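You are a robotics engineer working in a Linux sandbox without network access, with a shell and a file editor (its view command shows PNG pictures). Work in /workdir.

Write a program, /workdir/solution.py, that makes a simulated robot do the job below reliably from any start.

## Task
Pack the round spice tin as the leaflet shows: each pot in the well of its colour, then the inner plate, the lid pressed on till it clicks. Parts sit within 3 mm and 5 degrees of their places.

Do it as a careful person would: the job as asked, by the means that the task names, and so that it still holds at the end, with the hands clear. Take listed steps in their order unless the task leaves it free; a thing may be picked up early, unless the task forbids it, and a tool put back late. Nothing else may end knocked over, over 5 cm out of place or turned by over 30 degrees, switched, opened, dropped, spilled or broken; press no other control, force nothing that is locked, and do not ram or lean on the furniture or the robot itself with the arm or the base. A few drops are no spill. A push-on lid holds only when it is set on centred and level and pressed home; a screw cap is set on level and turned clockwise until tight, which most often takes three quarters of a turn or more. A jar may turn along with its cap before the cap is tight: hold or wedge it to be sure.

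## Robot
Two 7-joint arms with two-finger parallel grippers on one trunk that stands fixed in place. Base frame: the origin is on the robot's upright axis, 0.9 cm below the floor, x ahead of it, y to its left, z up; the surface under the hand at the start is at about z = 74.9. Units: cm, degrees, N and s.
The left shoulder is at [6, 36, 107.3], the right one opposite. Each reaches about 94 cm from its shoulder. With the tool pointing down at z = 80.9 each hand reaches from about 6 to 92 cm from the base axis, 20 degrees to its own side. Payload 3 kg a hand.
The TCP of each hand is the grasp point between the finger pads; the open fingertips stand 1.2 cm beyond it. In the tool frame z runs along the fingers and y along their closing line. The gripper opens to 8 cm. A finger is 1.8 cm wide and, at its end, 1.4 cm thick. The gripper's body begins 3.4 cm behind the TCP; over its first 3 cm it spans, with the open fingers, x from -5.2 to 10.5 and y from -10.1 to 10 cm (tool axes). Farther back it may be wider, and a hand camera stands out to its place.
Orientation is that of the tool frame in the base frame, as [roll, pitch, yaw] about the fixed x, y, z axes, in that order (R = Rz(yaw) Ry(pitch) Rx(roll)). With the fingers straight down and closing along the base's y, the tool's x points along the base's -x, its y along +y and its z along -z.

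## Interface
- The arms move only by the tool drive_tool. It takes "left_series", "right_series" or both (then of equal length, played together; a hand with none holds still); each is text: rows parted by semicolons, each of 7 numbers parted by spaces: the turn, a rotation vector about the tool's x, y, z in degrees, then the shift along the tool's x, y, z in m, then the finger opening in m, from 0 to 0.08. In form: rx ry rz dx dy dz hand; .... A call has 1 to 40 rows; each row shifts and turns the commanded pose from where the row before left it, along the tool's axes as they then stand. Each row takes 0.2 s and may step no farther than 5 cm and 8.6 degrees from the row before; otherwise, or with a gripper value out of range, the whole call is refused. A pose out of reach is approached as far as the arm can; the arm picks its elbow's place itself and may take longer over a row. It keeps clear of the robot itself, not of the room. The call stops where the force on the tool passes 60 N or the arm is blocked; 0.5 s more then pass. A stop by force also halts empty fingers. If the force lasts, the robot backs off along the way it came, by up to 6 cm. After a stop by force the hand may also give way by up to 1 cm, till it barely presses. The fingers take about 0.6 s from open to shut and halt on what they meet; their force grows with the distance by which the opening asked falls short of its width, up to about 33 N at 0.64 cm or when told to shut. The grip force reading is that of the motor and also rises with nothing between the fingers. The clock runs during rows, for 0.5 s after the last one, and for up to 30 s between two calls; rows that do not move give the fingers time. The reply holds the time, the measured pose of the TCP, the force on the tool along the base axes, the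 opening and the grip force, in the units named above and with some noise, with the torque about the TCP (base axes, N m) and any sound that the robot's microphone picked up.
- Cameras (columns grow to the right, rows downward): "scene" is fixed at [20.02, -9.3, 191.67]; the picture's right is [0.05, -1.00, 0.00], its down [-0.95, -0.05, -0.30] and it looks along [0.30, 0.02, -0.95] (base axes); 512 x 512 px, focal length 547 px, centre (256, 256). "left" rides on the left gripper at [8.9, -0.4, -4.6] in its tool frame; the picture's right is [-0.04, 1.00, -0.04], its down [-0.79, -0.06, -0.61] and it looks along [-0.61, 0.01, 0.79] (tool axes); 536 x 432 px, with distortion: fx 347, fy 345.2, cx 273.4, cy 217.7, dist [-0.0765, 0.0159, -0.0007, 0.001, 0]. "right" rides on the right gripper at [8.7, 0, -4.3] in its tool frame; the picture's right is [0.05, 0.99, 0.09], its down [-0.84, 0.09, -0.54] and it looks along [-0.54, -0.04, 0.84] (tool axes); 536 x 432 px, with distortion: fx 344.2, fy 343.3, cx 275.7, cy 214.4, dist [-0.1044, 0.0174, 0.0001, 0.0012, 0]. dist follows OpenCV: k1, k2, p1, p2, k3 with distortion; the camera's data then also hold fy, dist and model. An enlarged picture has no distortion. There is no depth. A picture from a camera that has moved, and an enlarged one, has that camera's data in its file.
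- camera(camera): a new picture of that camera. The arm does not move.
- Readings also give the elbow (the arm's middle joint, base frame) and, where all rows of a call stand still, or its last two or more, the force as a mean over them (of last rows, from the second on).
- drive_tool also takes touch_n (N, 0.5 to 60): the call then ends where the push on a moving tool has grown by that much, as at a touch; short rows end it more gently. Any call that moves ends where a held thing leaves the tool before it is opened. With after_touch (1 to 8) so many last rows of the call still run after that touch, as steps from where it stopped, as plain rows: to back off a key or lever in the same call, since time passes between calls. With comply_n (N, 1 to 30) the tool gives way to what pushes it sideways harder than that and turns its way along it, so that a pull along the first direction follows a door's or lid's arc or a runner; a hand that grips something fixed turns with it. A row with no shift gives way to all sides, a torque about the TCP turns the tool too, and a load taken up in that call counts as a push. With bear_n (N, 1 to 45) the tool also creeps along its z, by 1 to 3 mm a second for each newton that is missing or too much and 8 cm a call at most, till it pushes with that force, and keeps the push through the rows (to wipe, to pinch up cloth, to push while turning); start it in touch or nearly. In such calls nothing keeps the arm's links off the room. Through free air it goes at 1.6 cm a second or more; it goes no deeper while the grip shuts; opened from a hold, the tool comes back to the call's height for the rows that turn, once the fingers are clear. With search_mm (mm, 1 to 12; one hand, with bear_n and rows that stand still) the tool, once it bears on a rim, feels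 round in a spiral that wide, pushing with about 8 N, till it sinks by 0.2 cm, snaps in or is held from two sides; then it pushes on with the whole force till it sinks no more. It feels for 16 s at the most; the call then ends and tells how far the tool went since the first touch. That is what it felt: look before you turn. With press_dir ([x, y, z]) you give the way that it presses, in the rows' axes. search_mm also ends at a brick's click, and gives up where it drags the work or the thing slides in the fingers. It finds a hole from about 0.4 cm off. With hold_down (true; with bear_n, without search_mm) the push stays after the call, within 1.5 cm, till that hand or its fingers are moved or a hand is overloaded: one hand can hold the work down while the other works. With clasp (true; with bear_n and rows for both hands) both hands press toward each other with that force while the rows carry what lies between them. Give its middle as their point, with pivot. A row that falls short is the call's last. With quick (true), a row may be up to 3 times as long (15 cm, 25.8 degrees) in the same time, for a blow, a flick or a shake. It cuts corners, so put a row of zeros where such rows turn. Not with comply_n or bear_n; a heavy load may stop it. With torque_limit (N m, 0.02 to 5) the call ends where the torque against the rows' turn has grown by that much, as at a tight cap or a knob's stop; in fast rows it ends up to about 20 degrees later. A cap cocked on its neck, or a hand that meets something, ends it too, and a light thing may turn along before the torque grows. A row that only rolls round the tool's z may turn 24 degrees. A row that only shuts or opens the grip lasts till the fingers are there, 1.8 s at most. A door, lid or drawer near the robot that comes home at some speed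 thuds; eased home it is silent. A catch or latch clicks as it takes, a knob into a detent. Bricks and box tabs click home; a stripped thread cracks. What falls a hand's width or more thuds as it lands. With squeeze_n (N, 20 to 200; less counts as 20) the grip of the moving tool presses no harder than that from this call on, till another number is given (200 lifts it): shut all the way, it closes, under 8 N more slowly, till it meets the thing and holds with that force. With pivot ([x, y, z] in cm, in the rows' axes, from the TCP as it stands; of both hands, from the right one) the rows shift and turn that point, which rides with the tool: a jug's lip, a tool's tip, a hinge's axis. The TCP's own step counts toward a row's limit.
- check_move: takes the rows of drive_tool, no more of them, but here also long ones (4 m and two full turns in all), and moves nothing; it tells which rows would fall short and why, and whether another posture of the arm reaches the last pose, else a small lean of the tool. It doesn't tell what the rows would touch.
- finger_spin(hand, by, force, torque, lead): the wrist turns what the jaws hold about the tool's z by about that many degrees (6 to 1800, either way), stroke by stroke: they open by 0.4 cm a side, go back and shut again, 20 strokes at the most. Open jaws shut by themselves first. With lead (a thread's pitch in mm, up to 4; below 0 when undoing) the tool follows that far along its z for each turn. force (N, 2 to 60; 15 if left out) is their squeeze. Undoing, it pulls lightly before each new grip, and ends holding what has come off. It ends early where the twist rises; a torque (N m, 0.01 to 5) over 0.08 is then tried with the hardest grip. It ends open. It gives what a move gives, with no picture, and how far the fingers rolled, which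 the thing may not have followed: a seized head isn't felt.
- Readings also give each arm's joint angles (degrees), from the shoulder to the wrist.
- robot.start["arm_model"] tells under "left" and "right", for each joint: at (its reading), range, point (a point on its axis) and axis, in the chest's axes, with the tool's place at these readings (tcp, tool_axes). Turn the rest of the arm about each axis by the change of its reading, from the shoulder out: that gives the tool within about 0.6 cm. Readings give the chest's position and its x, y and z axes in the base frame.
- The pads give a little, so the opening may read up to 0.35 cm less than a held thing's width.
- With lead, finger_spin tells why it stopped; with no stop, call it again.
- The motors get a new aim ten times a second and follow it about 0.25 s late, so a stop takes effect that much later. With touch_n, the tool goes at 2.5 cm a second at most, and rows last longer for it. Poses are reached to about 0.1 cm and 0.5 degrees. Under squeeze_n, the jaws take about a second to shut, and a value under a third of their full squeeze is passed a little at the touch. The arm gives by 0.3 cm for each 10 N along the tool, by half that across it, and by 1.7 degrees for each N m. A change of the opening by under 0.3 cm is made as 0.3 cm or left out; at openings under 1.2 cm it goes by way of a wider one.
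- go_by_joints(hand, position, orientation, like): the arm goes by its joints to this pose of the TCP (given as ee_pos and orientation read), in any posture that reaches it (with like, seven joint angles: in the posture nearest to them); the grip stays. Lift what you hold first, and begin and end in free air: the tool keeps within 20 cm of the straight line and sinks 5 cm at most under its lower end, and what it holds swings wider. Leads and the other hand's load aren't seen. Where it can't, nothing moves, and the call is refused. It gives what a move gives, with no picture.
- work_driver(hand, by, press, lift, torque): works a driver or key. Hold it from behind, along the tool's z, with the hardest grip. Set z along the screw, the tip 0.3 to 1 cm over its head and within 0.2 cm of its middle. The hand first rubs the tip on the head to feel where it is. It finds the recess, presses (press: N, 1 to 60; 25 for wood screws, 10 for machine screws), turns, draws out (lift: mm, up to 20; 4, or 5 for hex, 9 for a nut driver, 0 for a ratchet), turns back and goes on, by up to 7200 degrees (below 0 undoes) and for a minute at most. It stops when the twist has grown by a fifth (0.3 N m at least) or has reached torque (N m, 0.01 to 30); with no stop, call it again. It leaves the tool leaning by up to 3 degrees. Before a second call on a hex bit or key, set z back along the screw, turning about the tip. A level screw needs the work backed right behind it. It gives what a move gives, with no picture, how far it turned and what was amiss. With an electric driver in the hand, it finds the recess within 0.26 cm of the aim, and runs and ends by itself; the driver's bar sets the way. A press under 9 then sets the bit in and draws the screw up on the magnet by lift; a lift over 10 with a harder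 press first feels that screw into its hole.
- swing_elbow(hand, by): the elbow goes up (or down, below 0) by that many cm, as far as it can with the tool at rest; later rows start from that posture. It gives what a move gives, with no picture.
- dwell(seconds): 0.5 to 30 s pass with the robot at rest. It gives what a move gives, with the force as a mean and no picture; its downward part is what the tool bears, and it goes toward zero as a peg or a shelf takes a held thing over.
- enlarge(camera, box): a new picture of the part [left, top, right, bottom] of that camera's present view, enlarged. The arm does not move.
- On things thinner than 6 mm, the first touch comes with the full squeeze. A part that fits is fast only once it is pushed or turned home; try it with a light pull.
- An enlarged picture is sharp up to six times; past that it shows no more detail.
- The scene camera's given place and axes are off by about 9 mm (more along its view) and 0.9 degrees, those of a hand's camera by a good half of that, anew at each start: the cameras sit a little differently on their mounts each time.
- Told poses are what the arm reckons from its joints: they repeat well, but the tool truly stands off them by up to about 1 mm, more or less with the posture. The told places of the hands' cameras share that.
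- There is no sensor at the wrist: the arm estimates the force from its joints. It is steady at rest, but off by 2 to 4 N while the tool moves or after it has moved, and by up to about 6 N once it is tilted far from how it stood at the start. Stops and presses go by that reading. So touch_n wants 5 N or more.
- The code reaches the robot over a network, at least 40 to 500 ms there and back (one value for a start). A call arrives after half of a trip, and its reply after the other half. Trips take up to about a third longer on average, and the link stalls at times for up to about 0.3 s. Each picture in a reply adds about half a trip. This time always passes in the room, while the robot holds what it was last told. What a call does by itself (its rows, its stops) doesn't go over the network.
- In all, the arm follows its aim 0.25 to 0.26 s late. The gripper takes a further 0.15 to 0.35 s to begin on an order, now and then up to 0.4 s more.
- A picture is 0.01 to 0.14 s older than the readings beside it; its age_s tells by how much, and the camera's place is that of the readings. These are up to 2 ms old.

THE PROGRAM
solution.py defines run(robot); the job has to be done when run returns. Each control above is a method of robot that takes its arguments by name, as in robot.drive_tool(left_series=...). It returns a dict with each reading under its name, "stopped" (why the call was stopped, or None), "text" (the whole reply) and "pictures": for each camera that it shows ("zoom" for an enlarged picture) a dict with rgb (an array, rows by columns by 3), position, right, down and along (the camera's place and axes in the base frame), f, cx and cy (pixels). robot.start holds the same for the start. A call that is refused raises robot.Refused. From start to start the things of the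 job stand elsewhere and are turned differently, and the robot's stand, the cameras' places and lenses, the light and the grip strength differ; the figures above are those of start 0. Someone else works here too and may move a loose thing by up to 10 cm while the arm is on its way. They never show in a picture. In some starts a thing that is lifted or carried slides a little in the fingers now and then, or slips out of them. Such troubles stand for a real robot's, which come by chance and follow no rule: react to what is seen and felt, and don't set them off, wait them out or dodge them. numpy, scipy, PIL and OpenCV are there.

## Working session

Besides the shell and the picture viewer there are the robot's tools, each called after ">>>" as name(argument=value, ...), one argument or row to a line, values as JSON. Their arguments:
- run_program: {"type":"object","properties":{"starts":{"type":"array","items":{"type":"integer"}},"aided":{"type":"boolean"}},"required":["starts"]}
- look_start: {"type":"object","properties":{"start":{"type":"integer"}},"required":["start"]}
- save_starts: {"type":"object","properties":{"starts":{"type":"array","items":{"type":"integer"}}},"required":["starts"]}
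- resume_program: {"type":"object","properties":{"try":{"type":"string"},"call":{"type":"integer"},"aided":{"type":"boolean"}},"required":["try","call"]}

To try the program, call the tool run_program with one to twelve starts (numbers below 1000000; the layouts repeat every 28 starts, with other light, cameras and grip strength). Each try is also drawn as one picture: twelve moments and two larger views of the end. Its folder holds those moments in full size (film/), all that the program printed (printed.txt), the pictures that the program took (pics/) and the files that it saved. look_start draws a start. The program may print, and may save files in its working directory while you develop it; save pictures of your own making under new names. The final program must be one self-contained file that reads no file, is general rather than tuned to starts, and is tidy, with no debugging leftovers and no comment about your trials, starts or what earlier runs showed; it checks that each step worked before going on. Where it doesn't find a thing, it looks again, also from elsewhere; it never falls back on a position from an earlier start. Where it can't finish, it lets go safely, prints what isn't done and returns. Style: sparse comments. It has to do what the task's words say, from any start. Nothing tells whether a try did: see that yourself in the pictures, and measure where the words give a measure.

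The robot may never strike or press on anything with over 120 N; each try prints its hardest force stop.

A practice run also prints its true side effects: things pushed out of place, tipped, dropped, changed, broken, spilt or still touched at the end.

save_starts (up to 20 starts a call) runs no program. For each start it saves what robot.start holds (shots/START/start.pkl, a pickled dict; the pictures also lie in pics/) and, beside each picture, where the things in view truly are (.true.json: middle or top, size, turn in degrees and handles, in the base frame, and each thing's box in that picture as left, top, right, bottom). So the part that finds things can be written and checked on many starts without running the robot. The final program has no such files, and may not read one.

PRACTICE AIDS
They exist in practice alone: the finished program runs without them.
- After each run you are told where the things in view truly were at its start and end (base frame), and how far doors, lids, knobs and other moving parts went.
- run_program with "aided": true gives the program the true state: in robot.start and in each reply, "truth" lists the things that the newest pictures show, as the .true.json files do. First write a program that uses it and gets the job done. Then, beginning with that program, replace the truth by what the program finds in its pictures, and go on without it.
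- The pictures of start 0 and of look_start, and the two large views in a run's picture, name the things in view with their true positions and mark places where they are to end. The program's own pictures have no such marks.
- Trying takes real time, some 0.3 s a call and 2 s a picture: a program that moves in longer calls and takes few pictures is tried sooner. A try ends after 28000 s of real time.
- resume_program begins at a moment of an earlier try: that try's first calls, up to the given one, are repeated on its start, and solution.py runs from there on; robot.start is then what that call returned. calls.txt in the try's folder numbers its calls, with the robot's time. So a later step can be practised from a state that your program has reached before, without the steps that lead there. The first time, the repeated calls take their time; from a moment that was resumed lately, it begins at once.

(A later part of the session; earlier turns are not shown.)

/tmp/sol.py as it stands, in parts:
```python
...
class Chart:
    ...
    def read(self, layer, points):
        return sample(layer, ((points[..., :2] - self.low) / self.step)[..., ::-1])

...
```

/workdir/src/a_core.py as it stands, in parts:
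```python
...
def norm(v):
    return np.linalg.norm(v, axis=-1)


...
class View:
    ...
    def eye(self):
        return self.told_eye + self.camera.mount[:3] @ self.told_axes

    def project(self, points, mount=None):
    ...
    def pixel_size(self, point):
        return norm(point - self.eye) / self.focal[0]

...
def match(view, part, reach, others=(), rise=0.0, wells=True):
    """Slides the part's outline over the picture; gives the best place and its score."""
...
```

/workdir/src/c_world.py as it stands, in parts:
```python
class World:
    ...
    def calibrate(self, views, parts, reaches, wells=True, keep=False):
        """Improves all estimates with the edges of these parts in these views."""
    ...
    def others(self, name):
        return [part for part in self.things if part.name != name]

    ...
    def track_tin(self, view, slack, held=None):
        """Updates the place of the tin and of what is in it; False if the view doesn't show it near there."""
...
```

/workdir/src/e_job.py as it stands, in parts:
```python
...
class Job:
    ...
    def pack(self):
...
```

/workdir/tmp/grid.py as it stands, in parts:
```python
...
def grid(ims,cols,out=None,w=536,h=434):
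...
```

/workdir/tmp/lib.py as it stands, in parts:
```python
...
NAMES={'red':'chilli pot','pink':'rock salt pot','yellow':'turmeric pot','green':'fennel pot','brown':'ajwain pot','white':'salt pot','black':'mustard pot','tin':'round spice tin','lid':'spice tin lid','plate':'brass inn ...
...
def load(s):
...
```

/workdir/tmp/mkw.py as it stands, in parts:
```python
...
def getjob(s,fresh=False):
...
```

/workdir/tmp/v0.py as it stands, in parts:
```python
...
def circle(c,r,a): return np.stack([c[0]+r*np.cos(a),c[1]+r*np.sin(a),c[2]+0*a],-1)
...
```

```bash
cd /workdir/tmp; cat grid.py; for s in 33 28; do echo == $s; grep -E "INJECT|fallen|grasp|TROUBLE|relay" ../runs/015_start$s/log.txt | cut -c1-130 | awk '/INJECT (black|plate)/{f=1} f' | head -26; done; grep -E "hardest|leant|blocked" ../runs/015_start28/log.txt | cut -c1-330
```

```text
import sys,cv2,numpy as np
def grid(ims,cols,out=None,w=536,h=434):
    o=[]
    for im in ims:
        s=min(w/im.shape[1],h/im.shape[0])
        if abs(s-1)>.01: im=cv2.resize(im,None,fx=s,fy=s,interpolation=cv2.INTER_AREA if s<1 else cv2.INTER_CUBIC)
        if im.ndim==2: im=cv2.cvtColor(im,cv2.COLOR_GRAY2BGR)
        c=np.zeros((h,w,3),np.uint8);im=im[:h,:w];c[:im.shape[0],:im.shape[1]]=im;o.append(c)
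    while len(o)%cols:o.append(np.zeros((h,w,3),np.uint8))
    g=np.vstack([np.hstack(o[i:i+cols]) for i in range(0,len(o),cols)])
    if out:cv2.imwrite(out,g)
    return g
if __name__=='__main__':
    import os
    w=int(os.environ.get('W',536))
    grid([cv2.imread(f) for f in sys.argv[3:]],int(sys.argv[2]),sys.argv[1],w,int(w*434/536))
== 33
137 INJECT black [7.54 -1.25 15.86]
140 TROUBLE black it slipped out of the fingers
152  fallen black 3 0.79 0.42 [65.76 5.17 79.01] 166.92 err[-0.26 6.26 -0.51] tilt 90
160  fallen black 3 0.86 0.33 [65.16 3.78 77.51] 152.39 err[0.16 6.23 -1.78] tilt 90
192  fallen black 2 0.77 0.49 [92.18 45.60 77.81] 177.55 err[26.29 47.30 -1.77] tilt 90
196  fallen black 2 0.72 0.42 [110.85 31.21 77.08] 128.54 err[42.75 32.97 -1.50] tilt 90
196 grasp black 523.30 left -137.69 [0.52 0.48 -0.71] [-0.68 0.03 0.73] 5.25 94.83 0.00 False
201 TROUBLE black the hand met something
213  fallen black 3 0.63 0.50 [92.56 45.82 77.82] 179.87 err[26.57 47.52 -1.77] tilt 90
221  fallen black 3 0.84 0.39 [65.10 4.04 77.58] 153.77 err[0.16 6.27 -1.73] tilt 90
253  fallen black 2 0.81 0.52 [92.57 45.90 77.73] 178.18 err[26.62 47.53 -1.85] tilt 90
257  fallen black 2 0.67 0.49 [109.87 29.54 78.19] 129.23 err[41.78 31.30 -0.41] tilt 90
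257 grasp black 549.65 left 135.91 [0.51 -0.49 -0.71] [-0.68 0.01 0.73] 5.33 95.98 0.00 False
259 TROUBLE black it isn't where it was
272  fallen black 3 0.63 0.49 [92.50 45.81 77.81] 178.46 err[26.57 47.53 -1.77] tilt 90
280  fallen black 3 0.86 0.36 [65.14 3.70 77.59] 151.15 err[0.12 6.25 -1.67] tilt 90
312  fallen black 2 0.79 0.50 [92.53 45.88 77.67] 178.04 err[26.61 47.53 -1.91] tilt 90
316  fallen black 2 0.73 0.48 [110.14 29.73 77.92] 128.41 err[42.04 31.48 -0.65] tilt 90
316 grasp black 575.85 left -187.65 [0.70 -0.09 -0.71] [-0.68 0.01 0.73] 5.29 92.48 0.00 False
322 TROUBLE black the hand met something
335  fallen black 3 0.64 0.48 [92.85 45.57 77.84] 172.89 err[27.14 47.44 -1.73] tilt 90
343  fallen black 3 0.87 0.36 [65.17 3.72 77.58] 152.02 err[0.12 6.25 -1.70] tilt 90
375  fallen black 2 0.82 0.50 [93.24 45.78 77.61] 179.15 err[27.28 47.46 -1.98] tilt 90
379  fallen black 2 0.72 0.35 [110.49 30.49 77.53] 129.94 err[42.43 32.28 -1.10] tilt 90
379 grasp black 636.36 left -132.35 [0.48 0.52 -0.71] [-0.70 0.01 0.71] 5.43 74.62 0.00 False
385 TROUBLE black the fingers missed it
== 28
259 INJECT plate [-0.00 -0.01 11.73]
262 TROUBLE plate it slipped out of the fingers
274  fallen plate 3 1.37 0.61 [44.82 -2.83 82.27] 1.27 err[-0.09 0.09 1.63] tilt 0
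274 grasp plate 0.29 left 30.00 [0.01 -0.02 -1.00] [0.00 0.00 -1.00] 1.66 0.00 0.00 True
282 TROUBLE plate the fingers missed it
292  fallen plate 3 1.37 0.53 [44.91 -3.00 82.24] 2.57 err[-0.01 -0.14 1.61] tilt 0
292 grasp plate 0.44 left -15.05 [0.02 0.04 -1.00] [0.00 -0.00 -1.00] 1.66 0.00 0.00 True
300 TROUBLE plate the fingers missed it
310  fallen plate 3 1.37 0.58 [44.89 -2.91 82.25] 1.39 err[-0.03 -0.02 1.62] tilt 0
310 grasp plate 0.59 left -60.01 [0.02 0.01 -1.00] [0.00 -0.00 -1.00] 1.66 0.00 0.00 True
318 TROUBLE plate the fingers missed it
328  fallen plate 3 1.36 0.55 [44.90 -2.99 82.23] 1.31 err[-0.01 -0.10 1.60] tilt 0
328 grasp plate 0.69 right 85.33 [0.02 0.02 -1.00] [0.00 0.00 -1.00] 1.66 0.00 0.00 True
338 TROUBLE plate the fingers missed it
350  fallen plate 3 1.37 0.63 [44.75 -2.77 81.42] 4.61 err[-0.09 0.08 0.78] tilt 0
350 grasp plate 0.74 left -104.94 [-0.06 0.05 -1.00] [-0.00 0.00 -1.00] 1.66 0.01 0.00 True
356 TROUBLE plate it isn't where it was
367  fallen plate 3 1.34 0.56 [44.92 -2.97 82.22] 2.22 err[-0.01 -0.10 1.58] tilt 0
367 grasp plate 0.86 right 130.34 [0.03 0.03 -1.00] [0.00 0.00 -1.00] 1.66 0.00 0.00 True
377 TROUBLE plate the fingers missed it
389  fallen plate 3 1.37 0.62 [44.72 -2.93 81.59] 4.74 err[-0.11 0.01 0.96] tilt 0
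389 grasp plate 0.90 left -150.16 [-0.07 -0.04 -1.00] [0.00 0.00 -1.00] 1.66 0.01 0.00 True
410 grasp lid 0.37 right 100.18 [0.00 0.00 -1.00] [0.00 0.00 -1.00] 2.21 0.00 0.00 True
 85   drive left 8 [93.91 24.32 80.04] [-0.04 0.12 -0.22] [-2.20 -0.90 -2.30] 3.15 ['the left forearm leant on something, up to 43 N', 'hardest press of base, trunk or arm so far: 41 N']
 86   drive left 3 [93.99 24.20 80.34] [0.08 -0.12 0.30] [-2.60 -0.70 -0.80] 1.33 ['hardest press of base, trunk or arm so far: 41 N']
 87   drive left 5 [94.04 24.22 82.75] [0.05 0.02 -0.09] [-1.20 -0.60 -2.40] 1.33 ['hardest press of base, trunk or arm so far: 41 N']
 88   drive left 30 [57.12 10.07 82.93] [0.01 -0.16 0.14] [0.60 -0.60 -0.30] 1.33 ['hardest press of base, trunk or arm so far: 41 N']
 89   drive left 4 [57.08 10.23 81.31] [-0.03 -0.00 0.02] [1.60 -0.40 0.50] 1.33 ['hardest press of base, trunk or arm so far: 41 N']
 90   drive left 16 [57.14 10.20 80.27] [0.03 -0.03 1.18] [1.10 0.30 1.00] 1.33 stopped in row 11 (left hand): the force on the tool changed by as much as was asked; the commanded pose now lies on the row's line, as far along as the tool got ['hardest press of base, trunk or arm so far: 41 N']
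 91   drive left 1 [57.06 10.28 80.35] [-0.08 0.08 -0.02] [0.70 0.70 0.80] 1.33 ['hardest press of base, trunk or arm so far: 41 N']
 92   drive left 3 [57.07 10.28 80.36] [0.01 0.00 0.01] [0.80 0.70 1.40] 2.31 ['hardest press of base, trunk or arm so far: 41 N']
 93   drive left 6 [58.95 14.31 85.74] [0.01 -0.04 0.00] [0.80 -1.30 1.00] 2.31 ['hardest press of base, trunk or arm so far: 41 N']
 94   drive left 14 [58.91 14.51 109.73] [-0.04 0.20 -0.02] [0.00 0.70 1.70] 3.21 ['hardest press of base, trunk or arm so far: 41 N']
 96   drive left 34 [57.16 10.24 87.12] [0.12 0.25 -0.08] [-0.70 -0.30 1.00] 3.21 ['hardest press of base, trunk or arm so far: 41 N']
 98   drive left 4 [56.96 10.27 82.42] [0.03 -0.08 0.02] [0.20 -0.30 0.50] 3.21 ['hardest press of base, trunk or arm so far: 41 N']
100   drive left 9 [56.93 10.33 79.67] [0.01 -0.00 0.05] [-0.50 0.20 3.10] 3.21 ['hardest press of base, trunk or arm so far: 41 N']
101   drive left 3 [56.91 10.32 79.66] [-0.02 -0.01 -0.01] [-0.60 0.00 3.30] 1.36 ['hardest press of base, trunk or arm so far: 41 N']
102   drive left 5 [56.91 10.32 82.14] [0.00 0.00 -0.02] [0.30 0.00 -0.60] 1.36 ['hardest press of base, trunk or arm so far: 41 N']
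103   drive left 13 [45.23 -2.92 89.48] [0.04 0.03 0.00] [-0.80 0.70 0.40] 1.34 ['hardest press of base, trunk or arm so far: 41 N']
105   drive left 3 [45.25 -2.96 88.69] [0.03 -0.01 0.03] [-0.60 -1.30 1.00] 1.34 ['hardest press of base, trunk or arm so far: 41 N']
106   drive left 15 [45.29 -3.00 82.07] [0.07 -0.05 -0.01] [0.00 0.30 0.80] 1.34 ['hardest press of base, trunk or arm so far: 41 N']
107   drive left 3 [45.20 -2.90 81.92] [-0.02 0.05 0.04] [-0.20 -0.20 1.20] 1.34 ['hardest press of base, trunk or arm so far: 41 N']
108   drive left 21 [45.24 -2.94 80.21] [0.02 0.01 1.22] [-0.10 1.50 1.60] 1.34 stopped in row 16 (left hand): the force on the tool changed by as much as was asked; the commanded pose now lies on the row's line, as far along as the tool got ['hardest press of base, trunk or arm so far: 41 N']
109   drive left 1 [45.21 -2.92 80.29] [-0.03 0.02 -0.02] [0.10 1.60 -0.10] 1.34 ['hardest press of base, trunk or arm so far: 41 N']
110   drive left 3 [45.21 -2.92 80.29] [0.00 0.00 0.00] [0.20 1.60 0.40] 2.35 ['hardest press of base, trunk or arm so far: 41 N']
111   drive left 8 [45.22 -2.90 90.35] [0.03 0.02 0.06] [0.40 -0.60 -0.40] 2.35 ['hardest press of base, trunk or arm so far: 41 N']
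113   drive left 10 [67.70 7.53 87.06] [0.03 -0.02 -0.14] [-0.30 1.50 0.30] 3.15 ['hardest press of base, trunk or arm so far: 41 N']
115   drive left 4 [67.65 7.48 82.39] [0.02 -0.02 -0.01] [-0.10 0.50 1.40] 3.15 ['hardest press of base, trunk or arm so far: 41 N']
117   drive left 8 [67.60 7.58 79.66] [-0.03 0.09 0.04] [-0.50 0.50 2.60] 3.15 ['hardest press of base, trunk or arm so far: 41 N']
118   drive left 3 [67.60 7.57 79.68] [0.00 -0.01 0.02] [-0.50 0.30 2.70] 1.34 ['hardest press of base, trunk or arm so far: 41 N']
119   drive left 5 [67.68 7.51 82.11] [0.08 -0.06 -0.07] [0.30 -0.40 2.00] 1.34 ['hardest press of base, trunk or arm so far: 41 N']
120   drive left 17 [49.88 -7.73 89.45] [-0.03 -0.02 -0.05] [-0.60 0.50 0.50] 1.34 ['hardest press of base, trunk or arm so far: 41 N']
121   drive left 2 [49.88 -7.69 89.47] [0.00 0.04 0.02] [-0.70 0.10 1.80] 1.96 ['hardest press of base, trunk or arm so far: 41 N']
122   drive left 3 [49.88 -7.69 89.47] [0.00 0.00 0.00] [-0.70 0.10 1.80] 0.00 ['hardest press of base, trunk or arm so far: 41 N']
123   drive left 3 [49.88 -7.68 89.47] [0.00 0.01 0.00] [-0.70 0.10 1.80] 1.50 ['hardest press of base, trunk or arm so far: 41 N']
124   drive left 1 [49.94 -7.72 90.78] [0.06 -0.04 0.03] [-1.80 0.00 1.70] 1.50 ['hardest press of base, trunk or arm so far: 41 N']
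125   drive left 11 [43.27 1.66 108.13] [-0.08 0.03 0.02] [-0.90 1.30 1.70] 1.50 ['hardest press of base, trunk or arm so far: 41 N']
127   drive left 22 [53.83 -8.38 98.10] [0.04 -0.08 0.01] [-0.90 -1.20 1.10] 1.50 ['hardest press of base, trunk or arm so far: 41 N']
129   drive left 17 [48.46 -3.93 98.14] [-0.04 0.02 0.04] [-0.80 1.30 0.00] 1.50 ['hardest press of base, trunk or arm so far: 41 N']
131   drive left 8 [48.49 -3.90 109.73] [0.03 0.03 -0.02] [-0.10 -1.40 2.40] 1.50 ['hardest press of base, trunk or arm so far: 41 N']
133   drive right 17 [49.63 -11.25 98.31] [0.03 -0.02 0.00] [0.30 0.50 0.10] 8.01 ['hardest press of base, trunk or arm so far: 41 N']
135   drive right 8 [49.59 -11.15 109.80] [-0.04 0.10 0.05] [0.50 0.80 -0.40] 8.01 ['hardest press of base, trunk or arm so far: 41 N']
137   drive left 28 [51.82 -26.15 87.21] [0.00 -0.01 0.01] [-1.20 0.40 0.30] 3.20 ['hardest press of base, trunk or arm so far: 41 N']
139   drive left 4 [51.94 -26.23 82.41] [-0.01 -0.02 0.01] [-0.80 -0.20 1.00] 3.20 ['hardest press of base, trunk or arm so far: 41 N']
141   drive left 8 [51.96 -26.19 79.65] [-0.02 0.05 0.03] [0.20 -1.10 1.70] 3.20 ['hardest press of base, trunk or arm so far: 41 N']
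142   drive left 3 [51.97 -26.18 79.65] [0.01 0.01 0.00] [0.10 -0.90 2.00] 1.36 ['hardest press of base, trunk or arm so far: 41 N']
143   drive left 5 [51.92 -26.22 82.09] [-0.05 -0.04 -0.06] [-1.70 0.20 -0.10] 1.36 ['hardest press of base, trunk or arm so far: 41 N']
144   drive left 19 [41.35 -7.05 89.52] [0.05 0.00 0.05] [-1.60 0.40 1.60] 1.36 ['hardest press of base, trunk or arm so far: 41 N']
146   drive left 3 [41.22 -7.02 88.70] [-0.00 0.04 -0.02] [-1.00 0.70 1.30] 1.36 ['hardest press of base, trunk or arm so far: 41 N']
147   drive left 15 [41.20 -7.12 82.12] [-0.02 -0.06 -0.02] [-2.10 0.00 2.20] 1.36 ['hardest press of base, trunk or arm so far: 41 N']
148   drive left 2 [41.21 -7.00 81.93] [-0.01 0.06 -0.01] [-0.90 0.30 2.30] 1.36 ['hardest press of base, trunk or arm so far: 41 N']
149   drive left 21 [41.25 -7.09 80.15] [0.03 -0.03 1.10] [-0.70 0.80 1.70] 1.36 stopped in row 16 (left hand): the force on the tool changed by as much as was asked; the commanded pose now lies on the row's line, as far along as the tool got ['hardest press of base, trunk or arm so far: 41 N']
150   drive left 1 [41.21 -7.03 80.26] [-0.04 0.06 0.01] [0.60 -1.40 0.60] 1.36 ['hardest press of base, trunk or arm so far: 41 N']
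151   drive left 3 [41.23 -7.05 80.25] [0.02 -0.02 -0.01] [-0.20 -0.40 0.70] 2.36 ['hardest press of base, trunk or arm so far: 41 N']
152   drive left 8 [41.24 -7.03 90.24] [-0.00 0.06 -0.01] [-0.50 -0.40 0.80] 2.36 ['hardest press of base, trunk or arm so far: 41 N']
154   drive left 9 [41.23 -6.98 109.73] [-0.01 0.05 -0.02] [-0.40 -0.20 0.90] 3.16 ['hardest press of base, trunk or arm so far: 41 N']
156   drive left 33 [53.59 -18.25 87.20] [-0.00 -0.04 0.00] [-1.20 1.00 1.70] 3.16 ['hardest press of base, trunk or arm so far: 41 N']
158   drive left 4 [53.61 -18.23 82.42] [-0.00 0.02 0.02] [-1.00 0.70 1.80] 3.16 ['hardest press of base, trunk or arm so far: 41 N']
160   drive left 9 [53.61 -18.28 79.61] [0.01 0.00 -0.01] [-1.30 1.50 3.00] 3.16 ['hardest press of base, trunk or arm so far: 41 N']
161   drive left 3 [53.60 -18.28 79.59] [-0.01 0.00 -0.02] [-1.70 0.50 2.80] 1.33 ['hardest press of base, trunk or arm so far: 41 N']
162   drive left 5 [53.68 -18.26 82.05] [0.08 0.02 -0.04] [-2.00 2.10 0.50] 1.31 ['hardest press of base, trunk or arm so far: 41 N']
163   drive left 23 [39.56 -1.47 89.31] [-0.06 0.11 -0.10] [-1.50 1.10 0.80] 1.34 ['hardest press of base, trunk or arm so far: 41 N']
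165   drive left 3 [39.70 -1.53 88.78] [0.05 -0.07 0.06] [-1.60 1.00 2.10] 1.34 ['hardest press of base, trunk or arm so far: 41 N']
166   drive left 15 [39.68 -1.45 82.17] [0.03 0.01 0.02] [-0.50 0.80 1.00] 1.34 ['hardest press of base, trunk or arm so far: 41 N']
167   drive left 23 [39.72 -1.46 80.24] [0.07 -0.00 1.19] [-0.50 0.90 3.50] 1.34 stopped in row 17 (left hand): the force on the tool changed by as much as was asked; the commanded pose now lies on the row's line, as far along as the tool got ['hardest press of base, trunk or arm so far: 41 N']
168   drive left 1 [39.71 -1.45 80.31] [-0.01 0.01 -0.03] [-0.10 0.70 2.20] 1.34 ['hardest press of base, trunk or arm so far: 41 N']
169   drive left 3 [39.81 -1.45 80.31] [0.10 0.00 0.00] [2.70 0.70 2.50] 2.31 ['hardest press of base, trunk or arm so far: 41 N']
170   drive left 8 [39.67 -1.51 90.36] [-0.21 -0.00 0.05] [0.40 -0.30 1.00] 2.35 ['hardest press of base, trunk or arm so far: 41 N']
172   drive left 18 [39.64 -1.46 109.80] [-0.03 0.05 0.05] [-1.40 -0.30 -0.80] 3.15 ['hardest press of base, trunk or arm so far: 41 N']
174   drive left 25 [83.99 35.05 87.10] [-0.04 -0.05 -0.10] [-0.60 -1.10 0.70] 3.15 ['hardest press of base, trunk or arm so far: 41 N']
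176   drive left 4 [83.98 35.01 82.41] [-0.07 -0.04 0.01] [0.00 0.30 0.20] 3.15 ['hardest press of base, trunk or arm so far: 41 N']
178   drive left 8 [84.11 35.02 79.59] [0.01 -0.04 -0.03] [0.40 1.10 2.00] 3.15 ['hardest press of base, trunk or arm so far: 41 N']
179   drive left 3 [84.11 35.02 79.61] [0.00 0.00 0.02] [0.40 1.00 2.20] 1.34 ['hardest press of base, trunk or arm so far: 41 N']
180   drive left 5 [84.16 35.04 82.10] [0.05 0.02 -0.01] [-0.90 0.10 0.00] 1.34 ['hardest press of base, trunk or arm so far: 41 N']
181   drive left 30 [76.70 27.80 82.15] [33.49 25.12 -7.28] [0.20 -0.50 1.60] 0.00 stopped in row 5 (left hand): the held thing left the tool; the commanded pose is now the measured one ['hardest press of base, trunk or arm so far: 41 N']
182   drive left 3 [76.71 27.82 82.13] [0.01 0.02 -0.02] [-0.30 -0.50 1.00] 1.50 ['hardest press of base, trunk or arm so far: 41 N']
183   drive left 5 [76.68 27.79 90.70] [-0.03 -0.03 -0.05] [-0.30 -0.50 0.30] 1.50 ['hardest press of base, trunk or arm so far: 41 N']
< truncated lines 142-206 >
...or arm so far: 41 N']
279   drive left 22 [44.65 -3.07 87.20] [-0.07 -0.19 -0.04] [-1.40 0.20 0.80] 3.50 ['hardest press of base, trunk or arm so far: 41 N']
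281   drive left 9 [44.52 -2.83 84.22] [0.05 0.06 0.04] [-1.30 -0.30 1.60] 3.50 ['hardest press of base, trunk or arm so far: 41 N']
282   drive left 3 [44.53 -2.83 84.22] [0.01 0.00 0.00] [-0.80 -0.20 1.60] 0.00 ['hardest press of base, trunk or arm so far: 41 N']
283   drive left 3 [44.53 -2.83 84.22] [0.00 0.00 0.00] [-0.80 -0.20 1.60] 1.50 ['hardest press of base, trunk or arm so far: 41 N']
284   drive left 4 [44.45 -2.84 90.71] [-0.08 -0.01 -0.04] [-0.90 0.00 0.00] 1.50 ['hardest press of base, trunk or arm so far: 41 N']
285   drive left 9 [40.72 -5.17 108.21] [0.07 0.06 0.10] [0.80 -0.60 2.50] 1.50 ['hardest press of base, trunk or arm so far: 41 N']
287   drive left 30 [48.35 -3.53 105.96] [-0.06 0.02 -0.13] [-2.90 1.40 1.70] 1.50 ['hardest press of base, trunk or arm so far: 41 N']
289   drive left 18 [43.21 0.76 106.07] [0.09 -0.04 -0.02] [-1.40 -1.00 1.80] 1.50 ['hardest press of base, trunk or arm so far: 41 N']
291   drive left 15 [43.61 -7.09 106.19] [-0.10 0.03 0.10] [0.70 0.60 -1.00] 1.50 ['hardest press of base, trunk or arm so far: 41 N']
293   drive left 10 [45.06 -2.92 94.36] [0.08 0.03 -0.07] [-0.20 -0.40 1.30] 1.50 ['hardest press of base, trunk or arm so far: 41 N']
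295   drive left 10 [44.64 -3.62 97.90] [0.09 -0.01 0.00] [0.30 0.10 0.60] 3.50 ['hardest press of base, trunk or arm so far: 41 N']
297   drive left 22 [44.44 -3.09 87.10] [-0.06 0.05 -0.11] [-1.00 0.40 0.90] 3.50 ['hardest press of base, trunk or arm so far: 41 N']
299   drive left 9 [44.43 -3.10 84.14] [-0.05 0.07 -0.02] [-0.30 -0.60 1.10] 3.50 ['hardest press of base, trunk or arm so far: 41 N']
300   drive left 3 [44.42 -3.09 84.14] [-0.01 0.01 0.00] [-0.30 -0.60 1.10] 0.00 ['hardest press of base, trunk or arm so far: 41 N']
301   drive left 3 [44.42 -3.10 84.14] [0.00 -0.01 0.00] [-0.30 -0.60 1.10] 1.50 ['hardest press of base, trunk or arm so far: 41 N']
302   drive left 4 [44.43 -3.16 90.77] [0.01 -0.06 0.02] [-1.30 1.00 -0.70] 1.50 ['hardest press of base, trunk or arm so far: 41 N']
303   drive left 9 [41.17 0.53 108.16] [-0.06 -0.08 0.05] [-1.20 -0.70 1.60] 1.50 ['hardest press of base, trunk or arm so far: 41 N']
305   drive left 24 [48.47 -3.75 105.99] [0.04 -0.02 -0.10] [0.90 -0.20 0.70] 1.50 ['hardest press of base, trunk or arm so far: 41 N']
307   drive left 17 [43.14 0.68 106.15] [-0.00 0.05 0.06] [-2.00 1.20 0.00] 1.50 ['hardest press of base, trunk or arm so far: 41 N']
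309   drive left 15 [43.70 -7.37 106.12] [-0.04 -0.08 -0.03] [-0.30 0.80 1.30] 1.50 ['hardest press of base, trunk or arm so far: 41 N']
311   drive left 10 [44.94 -2.84 94.40] [-0.00 0.02 -0.03] [-1.40 0.80 0.80] 1.50 ['hardest press of base, trunk or arm so far: 41 N']
313   drive left 16 [44.52 -3.05 97.90] [-0.02 0.01 -0.03] [-1.30 -0.10 0.40] 3.50 ['hardest press of base, trunk or arm so far: 41 N']
315   drive left 22 [44.68 -3.01 87.11] [0.01 -0.11 -0.12] [-1.30 -0.30 0.80] 3.50 ['hardest press of base, trunk or arm so far: 41 N']
317   drive left 9 [44.58 -2.82 84.16] [0.08 -0.02 -0.01] [-0.90 1.00 2.40] 3.50 ['hardest press of base, trunk or arm so far: 41 N']
318   drive left 3 [44.58 -2.82 84.16] [0.00 0.00 0.00] [-0.80 1.10 2.30] 0.00 ['hardest press of base, trunk or arm so far: 41 N']
319   drive left 3 [44.58 -2.82 84.16] [0.00 0.00 0.00] [-0.90 1.10 2.30] 1.50 ['hardest press of base, trunk or arm so far: 41 N']
320   drive left 4 [44.64 -2.71 90.76] [0.06 0.11 0.01] [0.20 0.80 1.00] 1.50 ['hardest press of base, trunk or arm so far: 41 N']
321   drive left 10 [43.16 1.69 108.16] [0.07 0.03 0.05] [-0.50 0.60 0.90] 1.50 ['hardest press of base, trunk or arm so far: 41 N']
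323   drive left 19 [48.46 -3.40 106.02] [0.00 0.01 -0.07] [-1.40 -0.20 0.60] 1.50 ['hardest press of base, trunk or arm so far: 41 N']
325   drive left 17 [43.22 1.05 106.10] [0.05 0.10 0.01] [-0.60 0.40 2.40] 1.50 ['hardest press of base, trunk or arm so far: 41 N']
327   drive left 15 [43.69 -7.08 106.04] [-0.07 -0.11 -0.06] [1.90 0.10 1.40] 1.50 ['hardest press of base, trunk or arm so far: 41 N']
329   drive left 18 [45.12 34.07 127.92] [0.12 0.07 -0.08] [-0.40 -1.10 0.90] 1.50 ['hardest press of base, trunk or arm so far: 41 N']
330   drive right 18 [44.88 -2.84 94.39] [-0.12 0.01 -0.04] [-0.20 0.80 0.70] 1.50 ['hardest press of base, trunk or arm so far: 41 N']
333   drive right 10 [44.67 -3.21 97.92] [0.01 0.04 0.01] [1.50 -0.70 -0.40] 3.50 ['hardest press of base, trunk or arm so far: 41 N']
335   drive right 22 [44.80 -3.29 87.15] [0.06 -0.06 -0.06] [0.10 -0.80 0.30] 3.50 ['hardest press of base, trunk or arm so far: 41 N']
337   drive right 9 [44.83 -3.40 84.18] [0.02 -0.00 0.03] [1.00 0.00 0.50] 3.50 ['hardest press of base, trunk or arm so far: 41 N']
338   drive right 3 [44.83 -3.40 84.18] [0.00 0.00 0.00] [1.00 0.10 0.50] 0.00 ['hardest press of base, trunk or arm so far: 41 N']
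339   drive right 3 [44.83 -3.40 84.18] [0.00 0.00 0.00] [1.00 0.10 0.50] 1.50 ['hardest press of base, trunk or arm so far: 41 N']
340   drive right 4 [44.80 -3.45 90.78] [-0.03 -0.05 0.03] [-0.60 0.70 0.80] 1.50 ['hardest press of base, trunk or arm so far: 41 N']
341   drive right 9 [45.97 -6.95 108.30] [-0.05 -0.04 -0.03] [-1.00 -0.10 -1.20] 1.50 ['hardest press of base, trunk or arm so far: 41 N']
343   drive right 15 [48.08 -1.77 106.30] [0.03 0.10 -0.01] [-0.20 0.80 0.40] 1.50 ['hardest press of base, trunk or arm so far: 41 N']
345   drive right 6 [48.05 -1.79 109.76] [-0.03 -0.02 0.01] [-0.60 -0.40 0.50] 1.50 ['hardest press of base, trunk or arm so far: 41 N']
347   drive left 16 [43.44 0.33 106.24] [-0.02 -0.03 0.15] [-0.90 -0.20 1.70] 1.50 ['hardest press of base, trunk or arm so far: 41 N']
349   drive left 15 [44.03 -7.59 106.23] [-0.03 -0.03 -0.01] [0.30 0.60 1.20] 1.50 ['hardest press of base, trunk or arm so far: 41 N']
351   drive left 10 [45.11 -2.70 94.44] [0.09 0.01 0.01] [-1.00 0.40 -0.20] 1.50 ['hardest press of base, trunk or arm so far: 41 N']
353   drive left 21 [45.75 -3.52 97.04] [-0.00 0.01 -0.00] [-0.90 0.90 0.70] 3.50 ['hardest press of base, trunk or arm so far: 41 N']
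355   drive left 22 [46.03 -3.75 86.42] [-0.02 -0.04 0.04] [-1.20 1.90 1.10] 3.50 ['hardest press of base, trunk or arm so far: 41 N']
357   drive left 3 [46.02 -3.73 90.80] [-0.01 0.02 0.05] [1.00 0.70 0.90] 3.50 ['hardest press of base, trunk or arm so far: 41 N']
358   drive left 12 [49.84 -1.48 108.01] [-0.03 -0.06 -0.10] [-1.10 -0.50 -0.40] 3.50 ['hardest press of base, trunk or arm so far: 41 N']
360   drive left 6 [49.85 -1.50 109.77] [0.01 -0.02 0.02] [-0.30 1.00 0.20] 3.50 ['hardest press of base, trunk or arm so far: 41 N']
362   drive left 30 [49.61 -4.07 106.05] [-0.04 0.03 -0.04] [-2.40 -0.30 -0.20] 3.50 ['hardest press of base, trunk or arm so far: 41 N']
364   drive left 17 [44.38 0.22 106.01] [0.02 -0.04 -0.08] [-1.40 1.10 1.90] 3.50 ['hardest press of base, trunk or arm so far: 41 N']
366   drive left 15 [44.90 -7.64 106.08] [-0.05 0.02 -0.01] [0.10 0.00 2.20] 3.50 ['hardest press of base, trunk or arm so far: 41 N']
368   drive left 18 [45.06 34.07 128.00] [0.06 0.07 0.00] [-0.20 -1.20 -0.20] 3.50 ['hardest press of base, trunk or arm so far: 41 N']
369   drive right 18 [44.90 -2.88 94.49] [-0.04 -0.03 0.06] [0.20 -0.20 -0.70] 1.50 ['hardest press of base, trunk or arm so far: 41 N']
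372   drive right 15 [44.53 -3.41 97.87] [0.01 0.02 -0.01] [0.20 -0.40 -0.40] 3.50 ['hardest press of base, trunk or arm so far: 41 N']
374   drive right 22 [45.10 -3.42 87.06] [-0.00 -0.01 -0.13] [-0.20 0.00 -0.60] 3.50 ['hardest press of base, trunk or arm so far: 41 N']
376   drive right 9 [44.91 -3.45 84.17] [0.05 -0.01 0.04] [0.90 -0.30 -0.70] 3.50 ['hardest press of base, trunk or arm so far: 41 N']
377   drive right 3 [44.87 -3.42 84.16] [-0.04 0.03 -0.01] [0.80 -0.80 -0.90] 0.00 ['hardest press of base, trunk or arm so far: 41 N']
378   drive right 3 [44.87 -3.42 84.17] [0.00 0.00 0.01] [0.70 -1.00 -0.70] 1.50 ['hardest press of base, trunk or arm so far: 41 N']
379   drive right 4 [44.89 -3.44 90.73] [0.02 -0.02 -0.02] [-1.20 0.30 -0.10] 1.50 ['hardest press of base, trunk or arm so far: 41 N']
380   drive right 10 [49.71 -3.23 108.35] [-0.00 0.02 0.02] [-1.40 0.40 1.30] 1.50 ['hardest press of base, trunk or arm so far: 41 N']
382   drive right 9 [48.11 -1.92 106.32] [-0.01 -0.03 0.01] [0.10 0.40 -0.40] 1.50 ['hardest press of base, trunk or arm so far: 41 N']
384   drive right 6 [48.08 -1.92 109.72] [-0.03 0.00 -0.03] [0.80 0.00 -0.10] 1.50 ['hardest press of base, trunk or arm so far: 41 N']
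386   drive left 16 [43.43 0.38 106.02] [-0.10 0.04 -0.07] [-0.80 0.10 0.60] 3.50 ['hardest press of base, trunk or arm so far: 41 N']
388   drive left 15 [44.08 -7.54 106.18] [-0.04 0.04 0.09] [2.00 0.40 0.40] 3.50 ['hardest press of base, trunk or arm so far: 41 N']
390   drive left 10 [44.77 -2.94 94.37] [-0.05 -0.04 -0.06] [0.60 1.40 1.20] 3.50 ['hardest press of base, trunk or arm so far: 41 N']
392   drive left 27 [45.87 -2.38 97.20] [-0.00 -0.05 -0.02] [0.00 1.10 -0.20] 3.50 ['hardest press of base, trunk or arm so far: 41 N']
394   drive left 22 [45.27 -2.63 86.69] [-0.06 -0.09 0.13] [-0.30 -0.50 -0.40] 3.50 ['hardest press of base, trunk or arm so far: 41 N']
396   drive left 10 [45.03 -2.31 83.49] [0.05 -0.01 -0.02] [-0.60 -0.80 0.30] 3.50 ['hardest press of base, trunk or arm so far: 41 N']
397   drive left 3 [45.06 -2.36 83.52] [0.03 -0.05 0.03] [1.00 -2.30 0.40] 1.55 ['hardest press of base, trunk or arm so far: 41 N']
398   drive left 8 [44.99 -2.33 87.16] [-0.07 0.03 -0.06] [-0.60 1.20 -3.20] 1.55 ['hardest press of base, trunk or arm so far: 41 N']
399   drive left 8 [45.06 -2.86 86.56] [0.02 0.05 0.06] [-0.60 0.60 -1.90] 1.55 ['hardest press of base, trunk or arm so far: 41 N']
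400   drive right 26 [57.29 -23.49 100.89] [0.03 0.01 -0.03] [1.10 0.80 -0.40] 1.50 ['hardest press of base, trunk or arm so far: 41 N']
402   drive left 2 [44.93 -2.63 86.35] [-0.02 -0.06 0.02] [-0.60 1.20 -1.70] 1.55 ['hardest press of base, trunk or arm so far: 41 N']
403   drive left 1 [44.97 -2.53 85.90] [0.02 0.04 -0.03] [-0.70 2.10 -2.80] 1.55 ['hardest press of base, trunk or arm so far: 41 N']
404   drive left 2 [44.96 -2.53 85.74] [0.01 0.04 0.01] [-1.00 0.00 -2.50] 1.55 ['hardest press of base, trunk or arm so far: 41 N']
405   drive left 28 [44.92 -2.54 83.57] [-0.03 0.03 1.75] [-0.20 0.50 -1.70] 1.55 stopped in row 19 (left hand): the force on the tool changed by as much as was asked; the commanded pose now lies on the row's line, as far along as the tool got ['hardest press of base, trunk or arm so far: 41 N']
406   drive left 5 [44.52 -2.72 83.44] [-0.40 -0.18 -0.13] [0.80 1.70 -1.50] 1.55 stopped in row 5 (left hand): it sank and bears again, or is held from two sides; the commanded pose is now the measured one ['the left tool went since the first touch: [-0.42, -0.17, -0.1]', 'hardest press of base, trunk or arm so far: 41 N']
407   drive left 1 [44.52 -2.75 83.61] [0.00 -0.03 0.07] [0.30 2.10 -1.60] 1.55 ['hardest press of base, trunk or arm so far: 41 N']
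408   drive left 3 [44.52 -2.74 83.56] [0.00 0.01 -0.05] [-0.70 1.60 0.20] 2.53 ['hardest press of base, trunk or arm so far: 41 N']
409   drive left 11 [44.34 -2.66 97.50] [-0.05 -0.01 -0.06] [-2.70 -0.30 1.40] 2.53 ['hardest press of base, trunk or arm so far: 41 N']
411   drive left 7 [44.33 -2.66 109.82] [-0.01 0.00 0.07] [-0.20 0.10 1.90] 2.53 ['hardest press of base, trunk or arm so far: 41 N']
413   drive right 10 [44.30 -2.88 96.68] [0.00 -0.04 0.03] [-0.10 1.20 0.50] 1.50 ['hardest press of base, trunk or arm so far: 41 N']
415   drive right 17 [74.96 -41.84 91.52] [-0.12 -0.01 0.03] [0.70 1.60 0.10] 4.00 ['hardest press of base, trunk or arm so far: 41 N']
417   drive right 7 [75.07 -41.80 80.79] [-0.00 -0.03 -0.04] [-0.10 -0.40 -1.50] 4.00 ['hardest press of base, trunk or arm so far: 41 N']
419   drive right 11 [75.11 -41.80 77.35] [0.02 -0.02 0.13] [-0.10 1.30 1.50] 4.00 ['hardest press of base, trunk or arm so far: 41 N']
420   drive right 3 [75.10 -41.80 77.34] [-0.01 0.00 -0.01] [-0.10 1.30 0.90] 2.16 ['hardest press of base, trunk or arm so far: 41 N']
421   drive right 5 [75.07 -41.78 79.76] [-0.03 0.02 -0.08] [-0.70 0.70 -2.90] 2.16 ['hardest press of base, trunk or arm so far: 41 N']
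422   drive right 23 [44.38 -2.66 87.23] [0.17 0.18 0.07] [-0.30 -0.40 -2.80] 2.16 ['hardest press of base, trunk or arm so far: 41 N']
423   drive left 26 [56.22 18.77 100.31] [0.11 0.10 -0.02] [0.20 0.30 1.60] 2.53 ['hardest press of base, trunk or arm so far: 41 N']
425   drive right 3 [44.25 -2.70 86.28] [-0.05 -0.02 -0.04] [0.50 -0.10 -2.70] 2.16 ['hardest press of base, trunk or arm so far: 41 N']
426   drive right 1 [44.35 -2.61 85.93] [0.05 0.07 0.01] [1.10 1.10 -2.10] 2.16 ['hardest press of base, trunk or arm so far: 41 N']
427   drive right 3 [44.30 -2.76 85.74] [-0.00 -0.08 0.02] [1.90 1.10 -3.60] 2.14 ['hardest press of base, trunk or arm so far: 41 N']
428   drive right 17 [44.30 -2.72 85.14] [-0.00 -0.04 1.67] [-0.90 -1.00 -2.60] 2.14 stopped in row 6 (right hand): the force on the tool changed by as much as was asked; the commanded pose now lies on the row's line, as far along as the tool got ['hardest press of base, trunk or arm so far: 41 N']
429   drive right 3 [44.28 -2.76 85.05] [-0.01 -0.03 0.16] [-2.00 -2.30 1.00] 2.14 ['hardest press of base, trunk or arm so far: 41 N']
430   drive right 3 [44.29 -2.74 84.84] [0.03 0.04 0.04] [0.10 -0.10 2.50] 2.14 ['hardest press of base, trunk or arm so far: 41 N']
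431   drive right 3 [44.30 -2.74 84.83] [0.01 0.00 0.24] [-1.00 -1.20 7.60] 2.14 ['hardest press of base, trunk or arm so far: 41 N']
432   drive right 3 [44.31 -2.73 84.82] [0.02 0.02 0.24] [-2.50 -2.50 12.40] 2.14 ['hardest press of base, trunk or arm so far: 41 N']
433   drive right 3 [44.27 -2.77 84.73] [-0.02 -0.02 0.16] [-4.20 -3.90 16.80] 2.16 ['heard: snap', 'hardest press of base, trunk or arm so far: 41 N']
434   drive right 4 [44.27 -2.77 84.73] [0.02 0.02 -0.67] [0.00 0.20 2.00] 2.16 ['hardest press of base, trunk or arm so far: 41 N']
435   drive right 1 [44.27 -2.77 84.73] [0.00 0.00 -0.10] [1.20 1.80 -2.30] 2.14 ['hardest press of base, trunk or arm so far: 41 N']
436   drive right 3 [44.26 -2.77 84.73] [-0.01 0.00 0.00] [0.20 0.50 -1.00] 3.15 ['hardest press of base, trunk or arm so far: 41 N']
437   drive right 11 [44.17 -2.81 98.72] [-0.07 -0.05 -0.01] [-0.80 1.20 0.50] 3.15 ['hardest press of base, trunk or arm so far: 41 N']
439   drive left 26 [44.98 34.05 128.03] [-0.02 0.05 0.03] [0.80 0.40 2.20] 2.53 ['hardest press of base, trunk or arm so far: 41 N']
440   drive right 29 [44.92 -34.05 128.01] [-0.08 -0.05 0.01] [-1.00 0.70 -0.80] 3.15 ['hardest press of base, trunk or arm so far: 41 N']
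```

```bash
cd /workdir/tmp; bash lg 015_start25 146 157 xxx; bash lg 015_start25 243 256 xxx; bash lg 015_start32 135 141;  bash lg 015_start32 257 304 | tail -22
```

```text
146   posture right [1.10 -28.50 1.30 116.40 0.70 92.00 2.40]
146  route right 25 4.50 0.00 54.46
147 R 20 [32.40 -56.32 111.04] [0.06 -0.13 0.10] [-0.90 0.90 -2.40] 8.00
148  look [20.58 -62.08 77.54] inf
148  look [20.58 -62.08 77.54] 2.18
148  route right 5 7.53 0.05 37.50
149 R 21 [19.75 -56.14 110.87] [-0.02 0.05 -0.07] [-0.60 -0.80 -1.40] 8.00
150  look [20.58 -62.08 77.54] inf
150  look [20.58 -62.08 77.54] inf
150  fallen yellow 2 0.49 0.64 [22.44 -56.16 77.69] 170.65 err[-28.15 -82.59 -0.90] tilt 140
150  look [51.65 27.00 77.54] 9.15
150  route right 16 12.72 1.96 37.33
151 R 31 [52.24 26.24 96.39] [-0.12 -0.00 -0.28] [-1.60 1.10 -2.70] 8.00
152  look [51.65 27.00 77.54] 2.47
152  route right 26 10.89 1.97 23.13
153 R 21 [44.01 28.95 96.64] [-0.01 0.01 -0.03] [-2.30 -0.20 -1.50] 8.00
154  look [51.65 27.00 77.54] 1.73
154  route right 23 2855.50 359.99 35.00
155 R 23 [38.99 24.26 108.56] [-4.86 -4.41 0.02] [-1.40 -1.10 -0.50] 8.00
155 TROUBLE yellow the right arm stopped short
155  look [55.18 -13.52 81.81] 1.31
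156   posture right [-0.20 -28.50 2.20 116.40 1.10 92.10 2.00]
156  route right 0 1.07 0.00 54.43
157 R 34 [58.28 -10.49 106.88] [-0.03 0.08 -0.05] [-1.90 0.30 0.30] 8.00
243 L 19 [45.08 34.07 127.97] [0.08 0.07 -0.03] [2.40 -1.70 -0.50] 8.00
243  route right 4 2.29 0.00 54.43
244 R 29 [49.75 25.02 86.64] [0.07 0.18 0.18] [-1.60 -0.10 0.10] 3.22
245  see yellow 0.48 0.30 [0.95 0.32 0.00] err[1.01 -0.50 0.57] tilt 139
245 TROUBLE yellow it isn't where it was
246 R 2 [49.79 24.98 89.52] [0.04 -0.04 -0.02] [-1.80 0.10 -1.70] 3.22
246  look [55.39 -13.68 81.81] 1.38
246  route right 38 1114.47 183.59 35.00
247 R 21 [51.25 23.33 108.54] [1.54 -1.53 -0.00] [-0.60 -0.20 -1.80] 3.22
247 TROUBLE yellow the right arm stopped short
247  look [55.39 -13.68 81.81] 1.29
248   posture left [0.60 -28.50 1.60 116.40 0.80 92.00 2.10]
248  route right 37 647.91 95.94 35.01
249 R 19 [52.80 -17.65 107.04] [0.18 0.04 0.11] [0.60 -0.80 -0.60] 3.22
250  tin 0.89 0.91 [-0.14 0.07 0.00] err[0.05 -0.11 -0.13] tilt 0
250  look [51.65 26.51 77.54] 8.77
250  route right 10 14.87 2.65 33.50
251 R 25 [52.61 26.10 96.74] [0.02 0.00 0.07] [-1.50 0.60 -3.30] 3.22
252  look [51.65 26.51 77.54] 2.44
252  route right 29 16.14 2.70 23.20
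253 R 18 [43.97 28.42 96.79] [-0.05 -0.03 0.05] [-2.50 1.20 -1.50] 3.22
254  look [51.65 26.51 77.54] 1.58
254  route right 10 2839.43 345.22 35.00
255 R 19 [39.10 23.53 108.46] [-4.87 -4.89 -0.08] [-0.50 -0.10 -1.80] 3.22
255 TROUBLE yellow the right arm stopped short
255  look [55.25 -13.61 81.81] 1.33
255  route right 10 1939.83 84.23 35.00
256 R 12 [38.97 23.30 108.50] [-0.13 -0.23 -0.04] [-1.50 0.90 -3.10] 3.22
135 L 8 [55.27 -3.81 108.53] [0.03 0.08 -0.04] [0.70 -1.70 0.90] 1.50
136   posture left [0.70 -28.40 1.60 116.30 0.80 92.20 2.20]
137 R 28 [55.80 5.08 86.05] [-0.03 0.01 -0.01] [-0.40 -1.40 0.80] 6.51
138  see green 0.79 0.85 [0.06 0.15 -0.00] err[0.07 0.04 0.19] tilt 140
139 R 2 [55.92 5.23 85.38] [0.03 0.01 -0.02] [0.20 -1.80 1.00] 6.51
140  see green 0.80 0.91 [-0.02 0.02 0.00] err[0.05 0.06 0.19] tilt 140
141 R 20 [55.98 5.18 80.14] [0.12 -0.06 1.72] [-0.80 -0.40 0.50] 6.50 row 18: TOUCH
141 TROUBLE green the hand met something
285 R 7 [53.02 -44.29 108.57] [-0.12 -0.03 -0.00] [0.00 0.20 -1.50] 6.24
286   posture right [0.90 -28.50 1.40 116.30 0.90 92.20 2.10]
287 L 44 [43.27 -36.55 88.11] [-0.00 0.09 7.00] [-1.30 1.40 0.10] 3.19
288 L 44 [43.34 -36.50 80.85] [0.07 0.14 -0.26] [-0.90 -0.10 -1.00] 3.19
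289  see green 0.75 0.87 [-0.22 -0.13 -0.00] err[-0.20 -0.02 0.03] tilt 90
290 L 4 [46.33 -38.48 78.01] [0.04 0.03 0.03] [-2.90 0.20 -0.70] 3.19
291  see green 0.72 0.81 [-0.02 0.00 0.00] err[-0.23 -0.01 0.03] tilt 90
292 L 9 [48.07 -39.58 76.12] [-0.08 -0.07 -0.03] [-2.50 2.60 -0.70] 3.19
293 L 3 [48.06 -39.58 76.11] [-0.01 0.00 -0.01] [-2.70 2.50 -1.00] 1.40
294 L 5 [48.07 -39.56 78.70] [0.01 0.02 0.09] [-3.30 0.20 -2.40] 1.40
294  relay 2.22 [44.98 -26.04 78.87] -40.00 0.01
295 L 21 [44.93 -26.04 81.37] [-0.05 -0.00 -0.00] [-2.40 0.20 0.50] 1.40
296 L 4 [45.00 -26.04 79.86] [0.02 -0.00 -0.01] [-1.60 -0.60 1.10] 1.40
297 L 16 [45.07 -26.00 78.93] [0.09 0.04 1.26] [-1.30 0.20 2.30] 1.40 row 11: TOUCH
298 L 1 [45.03 -26.01 79.03] [-0.04 -0.01 0.00] [-2.40 0.00 1.20] 1.40
299 L 3 [45.03 -26.01 79.04] [0.00 0.00 0.01] [-2.30 0.00 1.70] 2.40
300 L 6 [46.91 -21.89 84.42] [0.02 0.02 0.02] [-2.10 -2.40 0.60] 2.40
300 grasp green 0.14 left -147.76 [0.00 0.00 -1.00] [0.00 0.00 -1.00] 1.42 0.00 0.00 True
301 L 18 [46.81 -19.66 108.55] [-0.10 2.23 -0.02] [-0.20 -1.00 1.90] 3.19
301 TROUBLE green the left arm stopped short
302 L 12 [46.84 -19.72 108.54] [0.03 -0.06 -0.03] [-0.40 -0.90 -0.20] 3.19
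303   posture left [0.80 -28.70 1.50 116.60 0.80 91.90 2.20]
```

```bash
cd /workdir/tmp; cat > fc.py <<'E'
# collect fallen cases: views, world, truth -> cases.pkl
from mkw import *
import re
cases=[]
for d in sorted(glob.glob('/workdir/runs/01[3-9]_*')+glob.glob('/workdir/runs/02*_*')):
    s=os.path.basename(d)
    if not os.path.exists(d+'/log.txt'):continue
    if os.path.exists(f'fc_{s}.pkl'):continue
    L=open(d+'/log.txt').read().split('\n')
    if not any(' fallen' in l and 'err' in l for l in L):continue
    job,W,T=getjob(s);_,V,_=load(s);done=set();cases=[]
    for v in V:v.camera=W.cameras[v.hand]
    n0=int([l for l in L if l[4:8]=='tin '][0].split()[0]);vs=[v for v in V if v.call<=n0][-6:]
    W.calibrate(vs,W.things,(0.4,));W.calibrate(vs,W.things,(0,0))
    for l in L:
        m=re.match(r' *(\d+)  placed (\w+)',l)
        if m:W.pack(m[2])
        m=re.match(r' *(\d+)  fallen (\w+) (\d) .*tilt (\d+)',l)
        if not m:continue
        n,name,k=int(m[1]),m[2],int(m[3]);vs=[v for v in V if v.call<=n][-k:]
        ts=[v.truth[NAMES[name]] for v in vs if NAMES[name] in v.truth]
        if len(ts)<k or k<3:continue
        t=ts[-1];key=(name,tuple(np.round(np.array(t['centre'])/1.5)),round(t['tilt']/10))
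        c=np.mean([v.eye+v.told_axes[2]*(W.table+4-v.eye[2])/v.told_axes[2,2] for v in vs],0)
        if key in done or norm((c-t['centre'])[:2])>12:continue
        done.add(key)
        for v in vs:
            if W.track_tin(v,1):break
        for v in vs:v.fields={};v.rgb=v.rgb.astype(np.uint8)
        cases.append(pickle.dumps(dict(run=s,call=n,views=vs,part=W.parts[name],others=W.others(name),table=W.table,centre=c,truth=t,wells=W.wells)))
        for v in vs:v.rgb=v.rgb.astype(np.float32)
    pickle.dump(cases,open(f'fc_{s}.pkl','wb'))
E
cat > fl.py <<'E'
from lib import *
def cases():
    out=[]
    for f in sorted(glob.glob('/workdir/tmp/fc_*.pkl')):
        for c in pickle.load(open(f,'rb')):
            c=pickle.loads(c);out.append(c)
            for v in c['views']:v.rgb=v.rgb.astype(np.float32)
    return out
def crop(v,p,r,parts=(),size=256):
    u=v.project(np.array(p,float));k=size/2/(r/v.pixel_size(np.array(p)))
    M=np.array([[k,0,size/2-k*u[0]],[0,k,size/2-k*u[1]]]);im=cv2.warpAffine(v.rgb.astype(np.uint8)[...,::-1].copy(),M,(size,size),flags=cv2.INTER_CUBIC)
    for pts,col in parts:
        for q in v.project(pts)*k+M[:,2]:cv2.circle(im,(int(q[0]),int(q[1])),1,col,-1)
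    return im
E
time python3 fc.py; cat > f1.py <<'E'
from fl import *
C=cases();ims=[]
for i,c in enumerate(C):
    print(i,c['run'][:3]+c['run'][9:],c['call'],c['part'].name,c['truth']['tilt'],'%.1f'%(c['truth']['centre'][2]-c['table']),end=' | ')
    if (c['run'],c['call']) in [('015_start23',117),('015_start25',106),('015_start33',160),('015_start32',134)]:
        ims+=[crop(v,c['truth']['centre'],6) for v in c['views']]
grid(ims,6,'g.png',256,256)
E
python3 f1.py
```

```text
0 01311 230 brown 0 2.5 | 1 01313 116 red 0 2.9 | 2 01313 190 pink 0 2.9 | 3 01314 146 green 0 2.7 | 4 01316 177 brown 0 2.8 | 5 01317 129 red 0 2.7 | 6 01317 212 brown 0 2.7 | 7 01317 259 brown 0 2.7 | 8 01317 296 plate 0 1.1 | 9 0134 102 green 0 2.6 | 10 0134 153 red 0 2.6 | 11 0134 238 yellow 0 2.6 | 12 01420 157 green 0 3.2 | 13 01420 219 black 0 3.2 | 14 01421 130 brown 140 2.4 | 15 01422 149 pink 114 3.3 | 16 01423 139 pink 140 3.0 | 17 01423 162 pink 90 2.7 | 18 01423 183 pink 90 2.7 | 19 01424 76 white 0 4.5 | 20 01424 157 red 140 3.0 | 21 01425 139 green 90 3.4 | 22 01426 151 green 0 3.2 | 23 01426 205 white 0 3.2 | 24 01427 95 pink 44 4.4 | 25 01427 180 white 0 11.3 | 26 01520 71 pink 0 4.6 | 27 01520 217 black 23 7.7 | 28 01520 257 plate 0 9.8 | 29 01521 165 pink 65 4.0 | 30 01521 188 pink 0 2.5 | 31 01521 272 white 0 3.1 | 32 01521 331 lid 36 6.6 | 33 01522 150 pink 0 3.1 | 34 01522 172 green 0 2.5 | 35 01522 210 black 0 3.1 | 36 01522 249 plate 0 1.0 | 37 01523 117 red 150 3.1 | 38 01524 105 green 90 3.3 | 39 01524 127 green 90 2.7 | 40 01524 179 red 0 2.6 | 41 01524 232 black 24 7.4 | 42 01524 287 yellow 47 4.2 | 43 01524 384 lid 31 6.0 | 44 01525 86 black 0 3.1 | 45 01525 183 yellow 139 2.4 | 46 01528 78 brown 0 2.5 | 47 01528 134 yellow 0 3.1 | 48 01528 191 green 0 2.5 | 49 01528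 250 white 0 3.1 | 50 01528 274 plate 0 6.8 | 51 01530 139 red 0 2.7 | 52 01530 175 white 0 3.3 | 53 01530 250 brown 0 3.3 | 54 01530 276 plate 0 1.1 | 55 01532 108 green 0 2.3 | 56 01532 128 green 140 2.8 | 57 01532 257 green 140 2.2 | 58 01532 284 green 90 2.5 | 59 01533 77 white 0 3.3 | 60 01533 152 black 90 3.4 | 
real	4m28.399s
user	4m25.100s
sys	0m4.218s
```

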